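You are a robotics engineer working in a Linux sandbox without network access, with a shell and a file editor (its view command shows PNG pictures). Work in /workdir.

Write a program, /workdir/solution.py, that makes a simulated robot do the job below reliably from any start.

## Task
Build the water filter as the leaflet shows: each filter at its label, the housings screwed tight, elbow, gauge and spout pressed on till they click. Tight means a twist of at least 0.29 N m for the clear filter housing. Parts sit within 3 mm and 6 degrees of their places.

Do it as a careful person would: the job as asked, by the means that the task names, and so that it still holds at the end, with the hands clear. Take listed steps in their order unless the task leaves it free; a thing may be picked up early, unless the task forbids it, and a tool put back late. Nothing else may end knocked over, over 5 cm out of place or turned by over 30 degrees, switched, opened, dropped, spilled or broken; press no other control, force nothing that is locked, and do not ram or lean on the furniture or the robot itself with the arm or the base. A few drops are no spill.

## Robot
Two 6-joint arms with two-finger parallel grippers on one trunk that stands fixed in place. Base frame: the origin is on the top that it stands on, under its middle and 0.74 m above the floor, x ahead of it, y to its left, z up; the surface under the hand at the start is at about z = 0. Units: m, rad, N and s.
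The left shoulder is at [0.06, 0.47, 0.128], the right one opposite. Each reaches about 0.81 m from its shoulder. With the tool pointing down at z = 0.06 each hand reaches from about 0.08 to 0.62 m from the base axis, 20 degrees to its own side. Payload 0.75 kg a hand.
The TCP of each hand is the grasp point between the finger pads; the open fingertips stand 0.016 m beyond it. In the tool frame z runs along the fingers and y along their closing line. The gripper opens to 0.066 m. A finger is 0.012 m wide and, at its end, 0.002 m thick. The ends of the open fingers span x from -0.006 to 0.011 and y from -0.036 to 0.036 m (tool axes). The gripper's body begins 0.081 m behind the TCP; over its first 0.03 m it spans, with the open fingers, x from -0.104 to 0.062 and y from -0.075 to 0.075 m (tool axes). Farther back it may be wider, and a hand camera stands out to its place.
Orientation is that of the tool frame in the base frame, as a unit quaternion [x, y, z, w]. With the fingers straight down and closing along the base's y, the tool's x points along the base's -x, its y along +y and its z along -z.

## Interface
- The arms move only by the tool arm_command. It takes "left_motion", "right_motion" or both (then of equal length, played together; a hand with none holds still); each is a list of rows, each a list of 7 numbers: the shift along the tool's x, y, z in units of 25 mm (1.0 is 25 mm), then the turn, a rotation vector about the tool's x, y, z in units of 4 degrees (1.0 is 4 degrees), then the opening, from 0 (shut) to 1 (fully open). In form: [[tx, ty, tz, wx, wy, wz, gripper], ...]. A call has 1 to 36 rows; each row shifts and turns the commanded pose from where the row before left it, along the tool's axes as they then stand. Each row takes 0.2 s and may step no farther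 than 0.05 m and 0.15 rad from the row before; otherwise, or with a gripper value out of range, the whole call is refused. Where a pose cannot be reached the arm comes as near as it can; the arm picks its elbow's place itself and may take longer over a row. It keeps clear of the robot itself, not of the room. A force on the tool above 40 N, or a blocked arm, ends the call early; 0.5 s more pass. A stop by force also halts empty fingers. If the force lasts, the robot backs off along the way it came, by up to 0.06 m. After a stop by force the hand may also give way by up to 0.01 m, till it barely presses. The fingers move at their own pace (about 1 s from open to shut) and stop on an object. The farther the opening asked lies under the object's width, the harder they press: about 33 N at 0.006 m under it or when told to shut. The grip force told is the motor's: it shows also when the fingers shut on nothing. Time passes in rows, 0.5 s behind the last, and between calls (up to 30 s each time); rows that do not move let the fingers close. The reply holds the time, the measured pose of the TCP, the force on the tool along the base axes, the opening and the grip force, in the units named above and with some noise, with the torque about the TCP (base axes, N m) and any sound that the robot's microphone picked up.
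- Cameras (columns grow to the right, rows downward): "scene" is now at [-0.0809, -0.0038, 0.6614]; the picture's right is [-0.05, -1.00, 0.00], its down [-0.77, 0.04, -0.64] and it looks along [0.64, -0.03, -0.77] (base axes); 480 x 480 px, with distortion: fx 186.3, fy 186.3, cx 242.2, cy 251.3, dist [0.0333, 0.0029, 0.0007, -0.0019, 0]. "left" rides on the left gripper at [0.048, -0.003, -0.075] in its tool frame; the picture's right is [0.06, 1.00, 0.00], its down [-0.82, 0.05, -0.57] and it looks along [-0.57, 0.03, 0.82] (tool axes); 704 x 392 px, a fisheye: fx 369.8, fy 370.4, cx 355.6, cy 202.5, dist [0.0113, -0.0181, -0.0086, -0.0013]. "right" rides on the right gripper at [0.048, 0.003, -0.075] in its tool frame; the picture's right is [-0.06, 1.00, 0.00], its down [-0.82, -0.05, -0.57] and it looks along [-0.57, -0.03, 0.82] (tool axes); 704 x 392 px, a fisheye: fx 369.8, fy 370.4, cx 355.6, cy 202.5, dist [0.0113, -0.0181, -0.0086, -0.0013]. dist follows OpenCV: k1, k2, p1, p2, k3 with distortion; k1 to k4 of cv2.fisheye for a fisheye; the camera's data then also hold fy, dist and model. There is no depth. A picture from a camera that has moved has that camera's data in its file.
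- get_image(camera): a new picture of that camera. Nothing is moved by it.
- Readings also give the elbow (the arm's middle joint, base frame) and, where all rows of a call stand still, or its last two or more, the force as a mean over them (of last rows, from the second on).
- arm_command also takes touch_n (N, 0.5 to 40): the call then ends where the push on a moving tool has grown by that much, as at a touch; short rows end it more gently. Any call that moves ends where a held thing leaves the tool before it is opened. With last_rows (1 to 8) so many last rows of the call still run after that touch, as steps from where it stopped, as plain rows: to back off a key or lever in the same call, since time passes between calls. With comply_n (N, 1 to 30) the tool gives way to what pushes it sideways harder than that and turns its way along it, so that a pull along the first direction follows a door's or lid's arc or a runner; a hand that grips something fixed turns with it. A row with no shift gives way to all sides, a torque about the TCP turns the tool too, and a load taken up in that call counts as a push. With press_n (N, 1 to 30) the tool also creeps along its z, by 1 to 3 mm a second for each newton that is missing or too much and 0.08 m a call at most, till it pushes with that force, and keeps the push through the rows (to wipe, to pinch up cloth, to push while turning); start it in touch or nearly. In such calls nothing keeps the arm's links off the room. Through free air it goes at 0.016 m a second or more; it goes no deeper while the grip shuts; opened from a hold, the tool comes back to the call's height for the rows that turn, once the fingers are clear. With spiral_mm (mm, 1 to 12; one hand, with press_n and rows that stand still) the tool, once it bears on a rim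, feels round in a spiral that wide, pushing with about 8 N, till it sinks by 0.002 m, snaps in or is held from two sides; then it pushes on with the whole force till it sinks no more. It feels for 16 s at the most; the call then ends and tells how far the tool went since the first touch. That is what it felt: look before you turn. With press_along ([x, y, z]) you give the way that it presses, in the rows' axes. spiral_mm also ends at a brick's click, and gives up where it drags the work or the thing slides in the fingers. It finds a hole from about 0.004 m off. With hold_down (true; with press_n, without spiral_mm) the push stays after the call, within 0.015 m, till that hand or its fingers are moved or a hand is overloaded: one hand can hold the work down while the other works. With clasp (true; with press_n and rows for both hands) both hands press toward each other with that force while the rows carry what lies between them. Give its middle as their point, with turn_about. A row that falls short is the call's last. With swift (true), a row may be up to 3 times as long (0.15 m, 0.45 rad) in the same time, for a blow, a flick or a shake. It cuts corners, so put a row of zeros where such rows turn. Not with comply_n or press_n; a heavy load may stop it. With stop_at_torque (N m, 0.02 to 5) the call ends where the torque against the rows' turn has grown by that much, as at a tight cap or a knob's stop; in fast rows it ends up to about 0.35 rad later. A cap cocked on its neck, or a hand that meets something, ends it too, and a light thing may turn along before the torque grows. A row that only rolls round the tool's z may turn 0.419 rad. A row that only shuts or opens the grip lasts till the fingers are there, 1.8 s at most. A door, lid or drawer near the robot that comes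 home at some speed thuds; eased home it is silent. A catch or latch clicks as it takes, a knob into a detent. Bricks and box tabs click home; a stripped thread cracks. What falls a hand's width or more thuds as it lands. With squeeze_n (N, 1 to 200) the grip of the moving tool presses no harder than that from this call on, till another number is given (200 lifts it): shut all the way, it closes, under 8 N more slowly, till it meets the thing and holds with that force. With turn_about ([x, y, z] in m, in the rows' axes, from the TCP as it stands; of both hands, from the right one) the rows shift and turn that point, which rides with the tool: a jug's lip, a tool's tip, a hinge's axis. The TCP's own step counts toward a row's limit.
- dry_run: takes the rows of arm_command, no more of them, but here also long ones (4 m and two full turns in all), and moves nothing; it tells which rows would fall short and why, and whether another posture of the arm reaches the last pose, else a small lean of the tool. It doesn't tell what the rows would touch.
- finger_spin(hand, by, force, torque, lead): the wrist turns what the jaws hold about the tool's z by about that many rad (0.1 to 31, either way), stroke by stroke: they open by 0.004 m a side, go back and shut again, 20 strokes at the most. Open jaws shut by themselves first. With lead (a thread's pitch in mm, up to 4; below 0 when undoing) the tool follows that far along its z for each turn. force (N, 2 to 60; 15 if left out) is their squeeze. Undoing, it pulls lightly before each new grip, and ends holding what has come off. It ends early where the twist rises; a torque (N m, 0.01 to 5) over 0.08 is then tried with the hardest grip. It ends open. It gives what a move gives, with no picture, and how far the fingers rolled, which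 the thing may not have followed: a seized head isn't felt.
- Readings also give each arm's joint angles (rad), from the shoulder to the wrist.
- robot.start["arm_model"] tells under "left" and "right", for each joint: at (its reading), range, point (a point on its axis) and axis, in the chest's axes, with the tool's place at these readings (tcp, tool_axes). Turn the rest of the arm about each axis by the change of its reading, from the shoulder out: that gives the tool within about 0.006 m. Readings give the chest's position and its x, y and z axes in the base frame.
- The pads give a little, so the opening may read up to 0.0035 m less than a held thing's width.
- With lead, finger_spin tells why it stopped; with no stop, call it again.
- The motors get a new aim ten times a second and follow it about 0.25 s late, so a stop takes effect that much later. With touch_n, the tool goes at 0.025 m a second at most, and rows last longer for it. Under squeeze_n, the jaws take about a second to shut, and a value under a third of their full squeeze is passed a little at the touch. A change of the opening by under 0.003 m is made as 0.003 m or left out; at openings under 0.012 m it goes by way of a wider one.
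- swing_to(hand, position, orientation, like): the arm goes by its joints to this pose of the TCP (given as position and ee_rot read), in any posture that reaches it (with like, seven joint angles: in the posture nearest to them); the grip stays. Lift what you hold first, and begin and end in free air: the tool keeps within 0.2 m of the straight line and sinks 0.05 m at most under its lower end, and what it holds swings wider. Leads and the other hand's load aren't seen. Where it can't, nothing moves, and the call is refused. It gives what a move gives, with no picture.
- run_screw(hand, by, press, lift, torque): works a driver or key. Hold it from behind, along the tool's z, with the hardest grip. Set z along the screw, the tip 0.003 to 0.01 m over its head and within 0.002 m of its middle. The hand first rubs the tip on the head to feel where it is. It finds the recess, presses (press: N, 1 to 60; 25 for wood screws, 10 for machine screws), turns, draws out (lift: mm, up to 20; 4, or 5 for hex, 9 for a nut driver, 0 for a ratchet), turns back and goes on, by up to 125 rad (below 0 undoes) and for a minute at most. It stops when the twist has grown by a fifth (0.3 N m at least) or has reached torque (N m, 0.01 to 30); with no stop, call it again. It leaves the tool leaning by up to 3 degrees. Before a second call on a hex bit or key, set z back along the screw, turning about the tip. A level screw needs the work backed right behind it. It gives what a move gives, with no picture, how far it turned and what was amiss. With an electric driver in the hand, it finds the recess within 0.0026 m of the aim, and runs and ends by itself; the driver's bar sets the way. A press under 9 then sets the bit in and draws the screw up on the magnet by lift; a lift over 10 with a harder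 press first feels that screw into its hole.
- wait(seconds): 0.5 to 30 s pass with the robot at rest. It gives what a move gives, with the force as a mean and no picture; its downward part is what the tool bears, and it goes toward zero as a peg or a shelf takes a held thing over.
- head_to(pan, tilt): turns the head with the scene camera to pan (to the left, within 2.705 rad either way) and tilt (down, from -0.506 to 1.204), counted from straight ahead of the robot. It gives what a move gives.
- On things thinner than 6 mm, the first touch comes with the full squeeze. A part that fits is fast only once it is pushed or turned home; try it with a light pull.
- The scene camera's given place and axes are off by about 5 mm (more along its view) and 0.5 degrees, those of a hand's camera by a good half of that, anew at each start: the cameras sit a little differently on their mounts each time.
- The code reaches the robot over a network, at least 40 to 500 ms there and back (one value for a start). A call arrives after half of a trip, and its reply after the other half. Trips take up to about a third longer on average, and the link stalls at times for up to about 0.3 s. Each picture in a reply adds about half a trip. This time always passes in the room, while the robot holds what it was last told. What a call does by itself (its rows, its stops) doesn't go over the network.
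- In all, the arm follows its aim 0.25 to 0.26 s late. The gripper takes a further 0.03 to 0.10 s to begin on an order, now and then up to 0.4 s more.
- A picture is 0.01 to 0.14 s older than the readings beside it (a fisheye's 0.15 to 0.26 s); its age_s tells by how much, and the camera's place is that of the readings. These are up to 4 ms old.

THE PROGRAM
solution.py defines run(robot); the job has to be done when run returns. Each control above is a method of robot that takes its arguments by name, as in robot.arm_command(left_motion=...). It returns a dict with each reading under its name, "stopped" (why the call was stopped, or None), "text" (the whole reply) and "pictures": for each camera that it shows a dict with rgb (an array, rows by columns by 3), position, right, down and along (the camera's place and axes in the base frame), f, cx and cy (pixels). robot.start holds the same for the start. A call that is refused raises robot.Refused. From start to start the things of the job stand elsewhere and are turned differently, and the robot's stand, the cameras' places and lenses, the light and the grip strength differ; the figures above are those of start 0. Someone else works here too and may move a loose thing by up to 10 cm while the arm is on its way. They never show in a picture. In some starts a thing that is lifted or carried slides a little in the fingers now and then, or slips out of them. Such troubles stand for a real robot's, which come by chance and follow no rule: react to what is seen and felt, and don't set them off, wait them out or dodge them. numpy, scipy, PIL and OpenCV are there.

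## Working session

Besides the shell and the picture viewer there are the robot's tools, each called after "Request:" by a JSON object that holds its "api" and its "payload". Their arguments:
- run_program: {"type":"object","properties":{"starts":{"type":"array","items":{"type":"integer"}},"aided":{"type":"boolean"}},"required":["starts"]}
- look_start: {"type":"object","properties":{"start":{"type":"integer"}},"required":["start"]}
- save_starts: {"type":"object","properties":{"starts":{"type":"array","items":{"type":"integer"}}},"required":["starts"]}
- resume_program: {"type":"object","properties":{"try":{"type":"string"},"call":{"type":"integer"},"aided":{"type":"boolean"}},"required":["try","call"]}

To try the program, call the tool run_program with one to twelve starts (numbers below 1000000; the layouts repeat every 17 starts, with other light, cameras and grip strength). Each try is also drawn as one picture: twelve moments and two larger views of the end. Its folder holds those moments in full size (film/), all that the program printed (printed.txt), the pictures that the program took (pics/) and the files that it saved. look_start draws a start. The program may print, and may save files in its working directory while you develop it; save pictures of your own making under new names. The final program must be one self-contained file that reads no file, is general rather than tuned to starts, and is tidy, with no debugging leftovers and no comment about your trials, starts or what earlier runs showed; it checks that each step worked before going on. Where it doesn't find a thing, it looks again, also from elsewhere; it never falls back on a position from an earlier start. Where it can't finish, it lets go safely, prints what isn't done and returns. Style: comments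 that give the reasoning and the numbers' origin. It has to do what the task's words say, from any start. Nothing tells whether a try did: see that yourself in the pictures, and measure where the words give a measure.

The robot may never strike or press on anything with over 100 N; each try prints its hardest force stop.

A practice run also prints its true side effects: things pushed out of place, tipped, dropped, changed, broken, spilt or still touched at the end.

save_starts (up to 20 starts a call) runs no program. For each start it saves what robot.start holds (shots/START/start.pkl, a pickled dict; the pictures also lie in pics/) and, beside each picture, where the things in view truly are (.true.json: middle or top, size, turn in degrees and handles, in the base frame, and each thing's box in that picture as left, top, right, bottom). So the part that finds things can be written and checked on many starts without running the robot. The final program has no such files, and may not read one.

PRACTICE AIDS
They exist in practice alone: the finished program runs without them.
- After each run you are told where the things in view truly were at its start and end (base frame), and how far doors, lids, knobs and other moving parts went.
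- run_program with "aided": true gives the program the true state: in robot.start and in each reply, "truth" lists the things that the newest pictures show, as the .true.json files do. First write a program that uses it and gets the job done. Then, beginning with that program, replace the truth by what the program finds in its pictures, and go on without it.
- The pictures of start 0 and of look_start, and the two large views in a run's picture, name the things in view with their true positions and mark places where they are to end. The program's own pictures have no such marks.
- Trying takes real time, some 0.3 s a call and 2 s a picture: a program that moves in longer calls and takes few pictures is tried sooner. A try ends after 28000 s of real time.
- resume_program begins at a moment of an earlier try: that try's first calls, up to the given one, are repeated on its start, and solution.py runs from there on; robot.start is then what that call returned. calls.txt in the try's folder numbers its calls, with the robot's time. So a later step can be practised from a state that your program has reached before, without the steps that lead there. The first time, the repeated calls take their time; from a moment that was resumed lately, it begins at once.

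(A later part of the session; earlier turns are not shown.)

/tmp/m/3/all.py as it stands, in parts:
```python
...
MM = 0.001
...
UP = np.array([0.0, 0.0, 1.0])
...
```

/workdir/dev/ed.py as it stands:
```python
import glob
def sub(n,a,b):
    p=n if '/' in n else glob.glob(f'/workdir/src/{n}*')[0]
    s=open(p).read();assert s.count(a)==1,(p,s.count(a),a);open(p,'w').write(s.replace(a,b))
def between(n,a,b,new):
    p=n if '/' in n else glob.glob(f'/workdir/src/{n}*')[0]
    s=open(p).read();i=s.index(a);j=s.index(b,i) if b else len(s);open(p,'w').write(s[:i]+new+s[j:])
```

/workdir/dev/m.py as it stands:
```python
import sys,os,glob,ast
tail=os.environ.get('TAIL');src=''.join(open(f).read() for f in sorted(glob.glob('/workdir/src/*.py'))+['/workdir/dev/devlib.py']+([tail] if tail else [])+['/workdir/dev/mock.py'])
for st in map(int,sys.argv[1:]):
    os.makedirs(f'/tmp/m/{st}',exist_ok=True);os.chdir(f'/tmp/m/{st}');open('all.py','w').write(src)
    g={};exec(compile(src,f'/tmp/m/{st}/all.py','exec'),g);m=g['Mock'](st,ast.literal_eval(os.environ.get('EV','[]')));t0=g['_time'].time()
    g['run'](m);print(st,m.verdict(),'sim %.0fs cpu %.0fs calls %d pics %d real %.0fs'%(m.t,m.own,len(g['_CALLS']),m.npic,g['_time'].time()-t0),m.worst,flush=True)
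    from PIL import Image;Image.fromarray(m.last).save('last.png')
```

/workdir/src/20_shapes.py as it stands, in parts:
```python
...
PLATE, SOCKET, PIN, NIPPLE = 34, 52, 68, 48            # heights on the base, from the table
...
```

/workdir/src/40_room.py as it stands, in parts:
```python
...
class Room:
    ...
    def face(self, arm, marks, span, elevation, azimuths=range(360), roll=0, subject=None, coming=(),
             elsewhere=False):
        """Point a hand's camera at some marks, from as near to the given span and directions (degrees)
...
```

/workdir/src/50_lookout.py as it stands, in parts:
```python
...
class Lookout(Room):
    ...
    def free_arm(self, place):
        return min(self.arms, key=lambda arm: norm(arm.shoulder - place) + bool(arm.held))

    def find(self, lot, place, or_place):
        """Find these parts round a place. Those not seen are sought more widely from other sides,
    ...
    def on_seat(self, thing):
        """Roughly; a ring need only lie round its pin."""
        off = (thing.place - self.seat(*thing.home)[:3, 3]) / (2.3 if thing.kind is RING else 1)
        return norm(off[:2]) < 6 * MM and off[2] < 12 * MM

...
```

```bash
cd /workdir && cat src/50_lookout.py
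```

```text
# ------------------------------------------------------------------ finding things

# How large an arm's errors are likely to be (see Arm), from the robot's description.
LIKELY_ERRORS = np.array([20, 15, 15, 50, 40, 15, 8, 8, 3, 7, 7, 7, 4, 4, 4, 6, 6, 3]) / 1000
# Views of the base that between them move every joint: the point looked at along the base (m),
# span (m), elevation, azimuth from the shoulder's direction, and the camera's roll (degrees).
CALIBRATION_VIEWS = [(0, 0.30, 68, 0, 0), (0, 0.19, 78, 0, 120), (0.05, 0.18, 32, 50, 0),
                     (0, 0.18, 20, 0, 0), (-0.05, 0.18, 32, -50, 0), (0, 0.17, 78, 0, -120)]
# The base's sockets look alike: one may be taken for its neighbour, and the row for its reverse.
MIX_UPS = (shift(np.array([[0], [-0.09], [0.09]])) @ turn("z", [0, np.pi])).reshape(-1, 4, 4)
GLANCES = [(0.3, 0.9), (-0.3, 0.9), (0, 1.1), (0, 0.7)]    # the head's pan and tilt, for another look
LEFT_OVER = spread(3, 2, 0.4, 0.6)                     # of the arms' errors, after the calibration


def span_of(half, step):
    return np.linspace(-half, half, 2 * int(round(half / step)) + 1)


def by_colour(colours):
    """The indices of the white, the black and the orange one among three colours."""
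    logs = np.log(colours)
    orange = np.argmax(logs[:, 0] - logs[:, 2])
    black, white = [k for k in np.argsort(logs.sum(1)) if k != orange]
    return white, black, orange


class Lookout(Room):
    """Finds the things, and keeps track of them."""

    def __init__(self, robot):
        super().__init__(robot)
        self.base, self.leaflet = Thing("base", BASE), Thing("leaflet", LEAFLET)
        self.trays = [Thing("left tray", LEFT_TRAY), Thing("right tray", RIGHT_TRAY)]
        self.rings, self.filters, self.housings = (
            [Thing(name, kind) for _ in SOCKETS]
            for name, kind in (("ring", RING), ("filter", FILTER), ("housing", HOUSING)))
        self.fittings = [Thing("elbow", ELBOW), Thing("gauge", GAUGE), Thing("spout", SPOUT)]
        self.things = [self.base, self.leaflet, *self.trays, *self.rings, *self.filters,
                       *self.housings, *self.fittings]
        self.mounted = set()                           # what has been put on the base
        self.astray = set()                            # what isn't where it was last seen
        self.labels = None                             # the colours of the base's labels
        self.glances = itertools.cycle(GLANCES)

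    def look(self, arm):
        picture = self.link.call("get_image", camera=arm.side)["pictures"][arm.side]
        tool = arm.tool_at(arm.unchain(camera_pose(picture) @ inverse(arm.mount)))
        view = View(picture, tool @ arm.eye(),
                    [apply(tool, finger(side, arm.reading("finger_gap"))) for side in (1, -1)])
        view.screens = self.other(arm).solids()
        return view

    def best_fit(self, thing, guesses, loose, views, reaches, expected=()):
        """Fit from each guess, leave the thing at the best result and give that Fit. If poses are
        expected (the likeliest first), a result needs the more evidence the farther it is from them."""
        best = -np.inf
        for guess in guesses:
            thing.pose = guess
            prior = nearest(expected, guess, loose)
            result = fit([(thing, prior, loose)], views, self.things, reaches)
            merit = result.evidence - 4 * np.log1p(norm(difference(thing.pose, prior) / loose) ** 2 / 6)
            merit -= 2 * any(prior is pose for pose in expected[1:])
            if thing.kind is SPOUT:                    # its neck's streaks show better than its outline
                seen = [off_stem(SPOUT, thing.pose, view) for view in map(View.at, views, result.cameras)]
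                merit += 120 * len(views) * score(STREAKS, thing.pose[None], seen, MM)[0]
            if merit > best:
                best, chosen = merit, (result, thing.pose)
        result, thing.pose = chosen
        return result

    # ---- the large things, and the arms' errors

    def overview(self):
        """Base, trays and leaflet, to about a centimetre, from the scene camera."""
        for arm in self.arms:
            self.park(arm)
        picture = self.link.call("get_image", camera="scene")["pictures"]["scene"]
        views = [View(picture, camera_pose(picture))]
        spots = shift(*lattice(np.arange(0.1, 0.6, 0.006), span_of(0.4, 0.006)).T)
        sockets = best_poses(BASE.core, spots, views, 6 * MM, 20)
        choices = {self.base: (sockets[:, None] @ turn("z", span_of(np.pi, 0.09))).reshape(-1, 4, 4)}
        for thing, x, y in zip([*self.trays, self.leaflet], (0.35, 0.35, 0.6), (0.35, -0.35, 0)):
            grid = lattice(x + span_of(0.15, 0.01), y + span_of(0.2, 0.01), span_of(0.35, 0.07))
            choices[thing] = shift(*grid.T[:2]) @ turn("z", grid[:, 2])
        for thing, poses in choices.items():
            guesses = best_poses(thing.kind.edges, poses, views, 8 * MM, 3)
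            if thing is self.base:
                guesses = (guesses[:, None] @ MIX_UPS).reshape(-1, 4, 4)
            share = self.best_fit(thing, guesses, spread(10, 0.01, 0.01, 3), views, (3, 2)).share
            SEEN("overview", thing, share)  #DEV
            if share < 0.3:
                thing.pose, (pan, tilt) = None, next(self.glances)
                self.link.call("head_to", pan=pan, tilt=tilt)
                raise Trouble(f"the {thing.name} isn't in sight")
        self.unseen = [box((-125, 125), (-105, 105), (0, TALLEST), tray.pose) for tray in self.trays]

    def calibrate(self):
        """Find both arms' errors from views of the base, whose shape is known."""
        sightings, colours, first = [], [], self.base.pose
        for arm, outward in zip(self.arms, (1, -1)):
            bearing = np.arctan2(*(self.base.place - arm.shoulder)[1::-1]) / DEG
            seen = 0
            for along, span, elevation, azimuth, roll in CALIBRATION_VIEWS:
                marks = apply(self.base.pose, [(along, 0, PIN * MM)])
                if self.face(arm, marks, span, elevation, bearing - outward * azimuth,
                             outward * roll, self.base):
                    view, guess = self.look(arm), self.base.pose
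                    share, _, covariance, _ = self.find_base(view, (0.11, 0.04, 0.025)[min(seen, 2)])
                    SEEN("calibration", self.base, share)  #DEV
                    if share > 0.45:
                        seen += 1
                        covariance += np.diag(spread(0.3, 0.3, 0.08, 0.08) ** 2)   # the arm's play
                        sightings.append((arm, arm.q, inverse(view.pose) @ self.base.pose,
                                          np.linalg.cholesky(inverse(covariance)).T))
                        labels = apply(self.base.pose, np.c_[LABELS, [PLATE] * 3] * MM)
                        colours.append(self.colours_at(labels, view))
                        self.explain(sightings, first)
                    else:
                        self.base.pose = guess
            if seen < 5:
                raise Trouble(f"the {arm.side} hand's camera didn't find the base")
            self.park(arm)
        self.labels = np.nanmedian(colours, 0)
        for thing in (*self.trays, self.leaflet):      # the scene camera misplaced these alike
            thing.pose = shift(*(self.base.pose - first)[:3, 3]) @ thing.pose
        SEEN("calibrated", self.base)  #DEV
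        LOG("labels", self.labels.round().tolist())  #DEV

    def find_base(self, view, half, yaw=0.09):
        steps = span_of(half, 0.004)
        poses = nudge(self.base.pose, lattice(steps, steps, [0], [0], [0], span_of(yaw, 0.03)))
        guesses = distinct(best_poses(BASE.edges, poses, [view], 4 * MM, 600), half / 4, 5)
        self.best_fit(self.base, [self.base.pose, *guesses], spread(10, 10, 3, 3), [view], (14, 10, 6))
        return self.best_fit(self.base, [self.base.pose], spread(10, 10, 3, 3), [view], (4, 3))

    def explain(self, sightings, first):
        """Set the arms' errors and the base's place so that all sightings agree."""
        likely = np.r_[LIKELY_ERRORS, LIKELY_ERRORS, 0.015, 0.015, 0.03]

        def misfit(values):
            self.arms[0].errors, self.arms[1].errors, (x, y, yaw) = np.split(values * likely, [18, 36])
            self.base.pose = nudge(first, [x, y, 0, 0, 0, yaw])
            misses = [values]
            for arm, q, base, weight in sightings:
                misses.append(weight @ difference(arm.tool_at(q) @ arm.eye() @ base, self.base.pose))
            return np.concatenate(misses)

        values = np.zeros(len(likely))
        for _ in range(3):
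            misses = misfit(values)
            slopes = np.transpose([misfit(step) - misses for step in values + 1e-4 * np.eye(39)]) / 1e-4
            values = values - np.linalg.lstsq(slopes, misses, rcond=None)[0]
        worst = np.abs(misfit(values)).max()
        LOG("  misfit %.1f" % worst, norm(misfit(values)[39:].reshape(-1, 6)).round(1))  #DEV
        if worst > 10:
            misfit(0 * values)
            raise Trouble("the views of the base disagree; it may have been moved")

    def colours_at(self, points, view):
        """NaN for points that are hidden."""
        pixels = view.project(points)[None]
        screens = view.screens + [solid for thing in self.things for solid in thing.solids()]
        shown = (sample(view.clear, pixels)[0] > 0) & in_sight(points, view.pose[:3, 3], screens)
        return np.where(shown[:, None], sample(view.colour, pixels)[0], np.nan)

    # ---- the parts

    def views_round(self, place, turned):
        """Three steep views of a place, so that nothing stays hidden behind a neighbour."""
        arm = self.free_arm(place)
        self.park(self.other(arm))
        bearing = np.arctan2(*(place - arm.shoulder)[1::-1]) / DEG
        return [self.look(arm) for azimuth in np.sign(arm.shoulder[1]) * np.array([95, 0, -95])
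                if self.face(arm, [[*place[:2], 0.03]], 0.32, 68, bearing + azimuth + turned)]

    def masked(self, views, thing):
        """The views, less what the tall parts in front of a thing hide."""
        return [view.without(skin([solid]) for other in self.filters + self.housings
                             if other is not thing for solid in other.solids(opaque=True))
                for view in views]

    def candidates(self, thing, views, place, half, fallen):
        """The few poses round a place, where no other part is known to be, that look most like it."""
        kind = thing.kind
        heights = [FLOOR / 2 * MM] + [RAILS * MM] * (kind is RING)
        spots = lattice(place[0] + span_of(half, 0.004), place[1] + span_of(half, 0.004), heights)
        spots[distance(spots, self.base.solids()) < 0, 2] = PLATE * MM
        for other in self.things:
            if other is not thing and other.pose is not None and other not in self.trays:
                spots = spots[norm(spots[:, :2] - other.place[:2]) > 0.028]
        if fallen:
            poses = shift(*spots[::2].T)[:, None, None] @ turn("z", span_of(np.pi, 0.13))[:, None] @ kind.fallen
        else:
            poses = best_poses(kind.core, shift(*spots.T), views, 3 * MM, 400)
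            poses = poses if kind.round else poses[:, None] @ AROUND
        return distinct(best_poses(kind.edges, poses.reshape(-1, 4, 4), views, 3 * MM, 600), 0.015, 7)

    def search(self, thing, views, place, half, fallen):
        """Look for a part round a place. Gives whether it's found, and then moves the cameras
        so that they agree on it."""
        kind, last, masked = thing.kind, thing.pose, self.masked(views, thing)
        poses = self.candidates(thing, masked, place, half, fallen)
        height, lean = (4, 6) if thing.misses else (1, kind.lean)      # it may have fallen onto an edge
        by_seat = thing.misses and norm(self.seat(*thing.home)[:2, 3] - place[:2]) < 0.06
        if by_seat:
            poses += list(best_poses(kind.edges, self.rests(thing), masked, 3 * MM, 3))
        results = []
        for pose in poses:
            thing.pose = home_in(kind.core, pose, masked, spread(2, height, lean, 0), (2.5, 1.5))
            if not kind.round:
                thing.pose = home_in(kind.edges, best_turn(kind, thing.pose, masked), masked,
                                     spread(1, 1, lean / 2, 4), (2.5, 1.5))
            share, _, _, cameras = fit([(thing, thing.pose, spread(3, 2, lean, 4))], views,
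                                       self.things, (4, 3, 2))
            contrast = score(kind.edges, thing.pose[None], map(View.at, masked, cameras), 1.5 * MM)[0]
            if by_seat and self.on_seat(thing):        # light parts hardly stand out from the base
                contrast = max(contrast, share - 0.15)
            if kind is not RING and (abs(lean_of(thing.pose) - lean_of(pose)) > 7 * DEG
                                     or thing.place[2] < pose[2, 3] - 10 * MM):
                contrast /= 2                          # it would hardly rest like that
            if len(thing.misses) > 1 and norm(thing.place - thing.misses[-1]) < 0.02:
                contrast /= 2                          # the last search's find didn't bear a close look
            results.append((share * contrast, thing.pose, cameras))
        merit, thing.pose, cameras = max(results, key=lambda result: result[0])
        SEEN("search", thing, merit)  #DEV
        if merit < 0.25:                               # a part gives 0.3 or more, clutter about 0.15
            thing.pose = last
            return False
        views[:] = map(View.at, views, cameras)
        return True

    def free_arm(self, place):
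        return min(self.arms, key=lambda arm: norm(arm.shoulder - place) + bool(arm.held))

    def find(self, lot, place, or_place):
        """Find these parts round a place. Those not seen are sought more widely from other sides,
        round the other place, and at last as lying on their side. Gives the views."""
        seen = []
        for middle, turned, half, fallen in ((place, 0, 0.14, False), (place, 35, 0.2, False),
                                             (or_place, -35, 0.26, False), (place, 0, 0.18, True)):
            views = self.views_round(middle, turned)
            lot = [thing for thing in lot if not (views and self.search(thing, views, middle, half, fallen))]
            seen += views
            if not lot:
                return seen
        raise Trouble(f"the {lot[0].name} wasn't found")

    def find_again(self, thing):
        """Find a thing that has been moved, or has fallen: where it was first missed, or picked up."""
        if thing is not self.base:
            thing.misses.append(thing.place)
            self.find([thing], thing.misses[0], thing.misses[0] if thing.stood is None else thing.stood[:3, 3])
            self.mounted.discard(thing)
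            if self.on_seat(thing):
                self.mounted.add(thing)
        elif self.face(self.free_arm(thing.place), [thing.place + PIN * MM * UP], 0.33, 68, subject=thing):
            old = thing.pose
            share = self.find_base(self.look(arm), 0.11, 0.3).share
            new, thing.pose = thing.pose, old
            SEEN("again", thing, share)  #DEV
            if share > 0.45:
                self.move_base(on_table(new))

    def survey(self):
        """Find every part, tall ones first, and put the filters in the order of the labels."""
        for thing in self.things[4:]:
            thing.pose = None
        left, right = (tray.place for tray in self.trays)
        views = self.find(self.filters + self.fittings[::-1], right, right)
        colours = [self.filter_colour(thing, views) for thing in self.filters]
        order = dict(zip(by_colour(self.labels), by_colour(colours)))
        self.filters = [self.filters[order[socket]] for socket in range(len(SOCKETS))]
        LOG("colours", np.round(colours).tolist(), order)  #DEV
        self.find(self.housings + self.rings, left, left)
        self.unseen = []

    def filter_colour(self, thing, views):
        """The colour of its wall, where that faces a camera."""
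        colours = []
        for view in views:
            toward = view.pose[:2, 3] - thing.place[:2]
            if norm(toward) > 0.05:
                points = thing.place + lattice(*unit(toward)[:, None] * 19, range(30, 90, 10)) * MM
                colours += list(self.colours_at(points, view))
        if np.isnan(colours).all():
            raise Trouble("a filter's colour doesn't show")
        return np.nanmedian(colours, 0)

    # ---- close looks

    def register(self, views):
        """Put the base where the first view that shows it has it, and the others in line with that.
        One that doesn't show it keeps its arm's errors, so it is used only where it is needed."""
        old, seen, expected = self.base.pose, {}, 0
        for view in views:
            edges = visible_edges(self.base, view, self.things)
            expected += len(edges)
            if len(edges) > 20:
                guesses = old, home_in(edges, on_table(old), [view], LEFT_OVER, (3, 1.5))
                share = self.best_fit(self.base, guesses, LEFT_OVER, [view], (7, 4, 3), [on_table(old)]).share
                SEEN("    register %d" % len(edges), self.base, share)  #DEV
                if share > 0.45:
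                    seen[view] = self.base.pose
                self.base.pose = old
        if not seen and expected > 50:
            self.astray.add(self.base)
            raise Trouble("the base isn't where it was")
        self.move_base(next(iter(seen.values()), old))
        return [view.at(self.base.pose @ inverse(seen.get(view, self.base.pose)) @ view.pose)
                for view in (seen if len(seen) > 1 else views)]

    def move_base(self, pose):
        for thing in self.mounted - {arm.held for arm in self.arms}:
            thing.pose = pose @ self.on_base(thing)
        self.base.pose = pose

    def seat(self, spot, height):
        return self.base.pose @ shift(*np.r_[spot, height] * MM)

    def on_base(self, thing):
        return inverse(self.base.pose) @ thing.pose

    def over_base(self, thing):
        return distance(np.r_[thing.place[:2], PLATE * MM], self.base.solids()) < 5 * MM

    def on_seat(self, thing):
        """Roughly; a ring need only lie round its pin."""
        off = (thing.place - self.seat(*thing.home)[:3, 3]) / (2.3 if thing.kind is RING else 1)
        return norm(off[:2]) < 6 * MM and off[2] < 12 * MM

    def rests(self, thing):
        return self.seat(*thing.home) @ thing.kind.rests

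    def inspect(self, thing, views, loose, or_at):
        """Measure a part within about loose of where it is thought to be, or of one of these other
        poses. Over the base, that is measured along with it, so that the arms' errors drop out.
        Gives whether the part was made out."""
        over_base = self.over_base(thing)
        if over_base:
            views = self.register(views)
        share, prior = self.match(thing, views, loose, np.reshape(or_at, (-1, 4, 4)))
        if over_base and share > 0.3:
            old = self.base.pose
            share, _, _, cameras = fit([(thing, prior, loose), (self.base, on_table(old), LEFT_OVER)],
                                       views, self.things, (5, 3), LEFT_OVER)
            found, base, self.base.pose = thing.pose, self.base.pose, old
            self.move_base(base)
            thing.pose = found
            if thing.kind is SPOUT and len(views) > 1 and not self.neck_shows(thing, map(View.at, views, cameras)):
                share = 0
        SEEN("   inspect %d" % len(views), thing, share, self.base)  #DEV
        return share >= thing.kind.sure

    def neck_shows(self, spout, views):
        """Only its neck tells the spout's turn and height. Of its 54 samples, 32 or more lie on edges
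        where it is in sight, and up to 20 where it is laid over clutter."""
        count = 0
        for view in views:
            edges = visible_edges(spout, view, self.things)
            edges = edges[edges[:, 1] < -5 * MM]
            if len(edges):
                *_, offset, found = find_edges(edges, spout.pose, view, 3)
                count += (found & (np.abs(offset) < 1.2)).sum()
        LOG("    neck", count)  #DEV
        return count > 25

    def match(self, thing, views, loose, or_at):
        """Lay a part's outline on the pictures, from many starts, as a fit takes the nearest edges.
        Gives the share that matches, and the expected pose next to which it was found."""
        kind, edges, expected = thing.kind, thing.kind.edges, [thing.pose]
        if len(or_at):
            expected += distinct(best_poses(edges, or_at, views, 3 * MM, 200),
                                 np.ptp(edges[:, :3], axis=0).max() / 10, 4, edges[::9, :3])
        guesses = expected + [home_in(edges, pose, views, loose, (4, 2.5, 1.5)) for pose in expected]
        share = self.best_fit(thing, guesses, loose, views, (7, 4, 3), expected).share
        if share < kind.sure + 0.2:
            wide = np.maximum(2 * loose, spread(3, 3, 2, 4))
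            guesses = [thing.pose, home_in(edges, expected[0], views, 1.25 * wide, (4, 2.5, 1.5)),
                       *nudge(thing.pose, SCATTER[:24] * wide)]
            share = self.best_fit(thing, guesses, loose, views, (12, 7, 4, 3), expected).share
        if not kind.round:                             # a fit finds its turn only from 4 degrees off
            turns = span_of(15 if kind is SPOUT else 0 if self.holder(thing) else 30, 5) * DEG
            guesses = [best_turn(kind, thing.pose, views), *thing.pose @ turn("z", turns)]
            share = self.best_fit(thing, guesses, loose, views, (4, 3), expected).share
        if kind is SPOUT:                              # streaks on its shiny tube hold a fit 3 mm off
            for changes in np.split(SCATTER[:48] * spread(2, 1.5, 0.8, 3), 4):
                guesses = [thing.pose, *nudge(thing.pose, changes)]
                share = self.best_fit(thing, guesses, loose, views, (5, 3), expected).share
        return share, nearest(expected, thing.pose, loose)
```

```bash
cd /workdir && cat build.sh && cat dev/mall.sh && cat dev/t_lost.py && cat dev/t_all.py && wc -l src/*.py && python3 -c "import pyflakes; print('pyflakes ok')"
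```

```text
#!/bin/bash
# build.sh dev [tail.py] | final
cd /workdir
if [ "$1" = final ]; then cat src/*.py | grep -v '#DEV' > ${2:-solution.py}
else cat src/*.py dev/devlib.py $2 > ${3:-solution.py}; fi
#!/bin/bash
export OMP_NUM_THREADS=1 OPENBLAS_NUM_THREADS=1 TAIL=${TAIL:-/workdir/dev/t_all.py}
cd /workdir; printf '%s\n' "$@" | xargs -P2 -I{} sh -c 'python3 dev/m.py {} 2>&1 | uniq -c | sed "s,np.float64,," | cut -c7-140 > /tmp/m/r{}.txt'; for s in "$@"; do cat /tmp/m/r$s.txt; done
def run(robot):
    job=Job(DEVROBOT(robot));fails=0
    try:
        for k,step in enumerate(job.steps()):
            if k>2 and not step[0].startswith(PARTS): continue
            if k>2:
                t,spot=step[2];t.home=spot,{FILTER:SOCKET,HOUSING:HOME}.get(t.kind,PLATE);t.stood=t.pose;t.pose=job.seat(spot,80);job.astray.add(t)
            if not job.attempt(*step): LOG('FAILED',step[0]);break
            if k>2:
                p=job.on_base(t)
                try: job.find_again(t);LOG('SEATED',t in job.mounted)
                except Trouble as e: LOG('SEATED no',e)
                t.pose=job.base.pose@p;job.mounted.add(t)
        job.withdraw();LOG('END',fails)
    except Exception: LOG(traceback.format_exc())
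    finally: DEVSAVE()
PARTS=('ring 1','filter 1','housing 1','elbow','gauge','spout')
def run(robot):
    job=Job(DEVROBOT(robot));fails=0
    try:
        for k,step in enumerate(job.steps()):
            if not job.attempt(*step):
                LOG('FAILED',step[0]);fails+=1
                if k<3 or fails>1: break
                job.astray.clear();job.withdraw()
                if any(a.held for a in job.arms): break
            if k==1: LOG([a.errors*1000 for a in job.arms])
            DEVSTATE(job,step[0])
        job.withdraw();LOG('END',fails)
    except Exception: LOG(traceback.format_exc())
    finally: DEVSAVE()
    95 src/10_geom.py
   303 src/20_shapes.py
   253 src/25_vision.py
   313 src/30_arm.py
   166 src/40_room.py
   389 src/50_lookout.py
   308 src/55_hands.py
   227 src/60_job.py
  2054 totalTraceback (most recent call last):
  File "<string>", line 1, in <module>
    import pyflakes; print('pyflakes ok')
    ^^^^^^^^^^^^^^^
ModuleNotFoundError: No module named 'pyflakes'
```

```bash
cd /workdir && python3 - <<'E'
exec(open('dev/ed.py').read())
sub('50','''        if thing is not self.base:
            thing.misses.append(thing.place)
            self.find([thing], thing.misses[0], thing.misses[0] if thing.stood is None else thing.stood[:3, 3])
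            self.mounted.discard(thing)
            if self.on_seat(thing):
                self.mounted.add(thing)
        elif self.face(self.free_arm(thing.place), [thing.place + PIN * MM * UP], 0.33, 68, subject=thing):
''','''        arm = self.free_arm(thing.place)
        if thing is not self.base:
            thing.misses.append(thing.place)
            self.find([thing], thing.misses[0], thing.misses[0] if thing.stood is None else thing.stood[:3, 3])
            self.mounted.discard(thing)
            if self.on_seat(thing):
                self.mounted.add(thing)
        elif self.face(arm, [thing.place + PIN * MM * UP], 0.33, 68, subject=thing):
''')
E
cat > dev/undef.py <<'E'
import sys,symtable,builtins,ast,re
src=open(sys.argv[1]).read()
top=symtable.symtable(src,'f','exec')
glob={s.get_name() for s in top.get_symbols() if s.is_assigned() or s.is_imported() or s.is_namespace()}
used=set()
def walk(t,path):
    for s in t.get_symbols():
        if s.is_global() and s.is_referenced():
            used.add(s.get_name())
            if s.get_name() not in glob and not hasattr(builtins,s.get_name()): print('UNDEF',path,s.get_name())
        if t.get_type()=='function' and s.is_local() and not s.is_referenced() and not s.get_name().startswith(('_','.')):
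            def inner(c): return any(x.get_name()==s.get_name() and x.is_free() for x in c.get_symbols())
            if not any(inner(c) for c in t.get_children()): print('unused local',path,s.get_name())
    for c in t.get_children(): walk(c,path+'.'+c.get_name())
walk(top,'')
for s in top.get_symbols():
    if s.is_referenced(): used.add(s.get_name())
print('unused globals',sorted(glob-used))
tree=ast.parse(src)
stored=set();loaded={}
for n in ast.walk(tree):
    if isinstance(n,ast.Attribute):
        if isinstance(n.ctx,ast.Store): stored.add(n.attr)
        else: loaded.setdefault(n.attr,set()).add(ast.unparse(n.value)[:25])
    if isinstance(n,ast.ClassDef):
        for b in n.body:
            if isinstance(b,ast.FunctionDef): stored.add(b.name)
            if isinstance(b,ast.Assign):
                for t in b.targets: stored|={x.id for x in ast.walk(t) if isinstance(x,ast.Name)}
            if isinstance(b,ast.AnnAssign): stored.add(b.target.id)
import numpy as np
known=set(dir(np.ndarray))|set(dir(list))|set(dir(dict))|set(dir(set))|set(dir(str))
for a,v in loaded.items():
    if a not in stored and a not in known and not all(x.startswith(('np','cv2','itertools','Rotation','ndimage')) for x in v): print('attr?',a,v)
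print('never loaded',sorted(x for x in stored-set(loaded) if not x.startswith('__')))
E
./build.sh final /tmp/final.py && python3 dev/undef.py /tmp/final.py; grep -n "isn't where" -B6 /tmp/m/3/out.txt | cut -c1-170 | head -60
```

```text
unused local .tube radius
unused local .tube contrast
unused local .tube along
unused local .oblong x
unused local .oblong y
unused local .oblong half_x
unused local .oblong half_y
unused local .oblong z
unused local .skin step
unused local .home_in pivot
unused local .fit others
unused local .Arm.solids tool
unused local .Arm.solids half
unused local .Room.solids without
unused local .Room.solids held
unused local .Room.effort self
unused local .Room.crowd self
unused local .Room.pace ticks
unused local .Room.face subject
unused local .Lookout.__init__.genexpr name
unused local .Lookout.__init__.genexpr kind
unused local .Lookout.views_round turned
unused local .Lookout.views_round bearing
unused local .Lookout.masked self
unused local .Lookout.find half
unused local .Lookout.find fallen
unused local .Lookout.survey views
unused local .Lookout.survey order
unused local .Hands.grip_costs pose
unused local .Hands.grip_costs rise
unused local .Hands.reach_over costs
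unused local .Hands.reach_over solids
unused local .Job.turn_down ticks
unused globals ['run']
attr? namedtuple {'collections'}
attr? share {'self.best_fit(thing, gues', 'self.best_fit(self.base, ', 'self.find_base(self.look('}
attr? start {'robot'}
attr? Refused {'self.robot'}
attr? evidence {'result'}
attr? cost {'p'}
attr? findall {'re'}
attr? width {'p'}
attr? point {'p'}
attr? azimuth {'p'}
attr? sideways {'p'}
attr? floor {'p'}
attr? cameras {'result'}
attr? deep {'p'}
never loaded []
285-[275 530s]    inspect 2 onbase elbow 0.29 at [-73.6   6.5  38.8] lean 4.4 yaw 170.4 ERR [-476.7   81.1   34.8] 166.4
286-[275 530s]   face left [ 0. 32.  1.] cost 7.0
287-[277 539s]     register 76 base 0.91 at [323.6 -41.2  -0.1] lean 0.2 yaw -91.9 ERR [ 0.1  0.  -0.1] 0.0
288-[277 539s]     register 205 base 0.92 at [323.5 -41.1   0.6] lean 0.5 yaw -91.9 ERR [-0.1  0.2  0.6] -0.0
289-[277 539s]     register 172 base 0.96 at [323.5 -41.2   0.1] lean 0.2 yaw -91.9 ERR [-0.   0.   0.1] -0.0
290-[277 539s]    inspect 3 onbase elbow 0.29 at [-88.   19.1  42.9] lean 4.2 yaw -178.3 ERR [-491.2   93.6   38.9] 177.7
291:[277 539s] TROUBLE the elbow isn't where it should be
--
307-[294 577s]    inspect 2 onbase elbow 0.30 at [ 9.1 39.9 28.8] lean 0.6 yaw -2.5 ERR [-394.1  114.4   24.8] -6.5
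308-[294 577s]   face left [240.   32.    1.6] cost 4.0
309-[296 583s]     register 193 base 0.97 at [323.8 -41.    0.4] lean 0.1 yaw -91.9 ERR [0.3 0.2 0.4] 0.0
310-[296 583s]     register 190 base 0.93 at [323.5 -41.3   0.3] lean 0.3 yaw -92.0 ERR [-0.   0.   0.3] -0.1
311-[296 583s]     register 201 base 0.93 at [323.8 -40.6   1. ] lean 0.4 yaw -92.0 ERR [0.3 0.7 1. ] -0.1
312-[296 583s]    inspect 3 onbase elbow 0.28 at [11.  19.1 32.2] lean 0.9 yaw -4.4 ERR [-392.2   93.7   28.2] -8.4
313:[296 583s] TROUBLE the elbow isn't where it should be
--
450-[461 929s]   face right [ 0. 68.  1.] cost 11.5
451-[463 936s]   face right [80. 68.  1.] cost 10.4
452-[465 940s]   face right [180.  68.   1.] cost 10.6
453-[467 944s] search spout 0.25 at [ 181.5 -363.7    4.2] lean 3.6 yaw -0.6 ERR [-209.4   70.4   -0.1] -92.7
454-[467 944s]  plan spout right grip 6 -12 turn 0  [inf 3.4]
455-[469 949s]    inspect 1 spout 0.32 at [ 185.1 -365.4    4. ] lean 15.3 yaw 7.9 ERR [-205.8   68.8   -0.3] -84.2
456:[469 949s] TROUBLE the spout isn't where it should be
```

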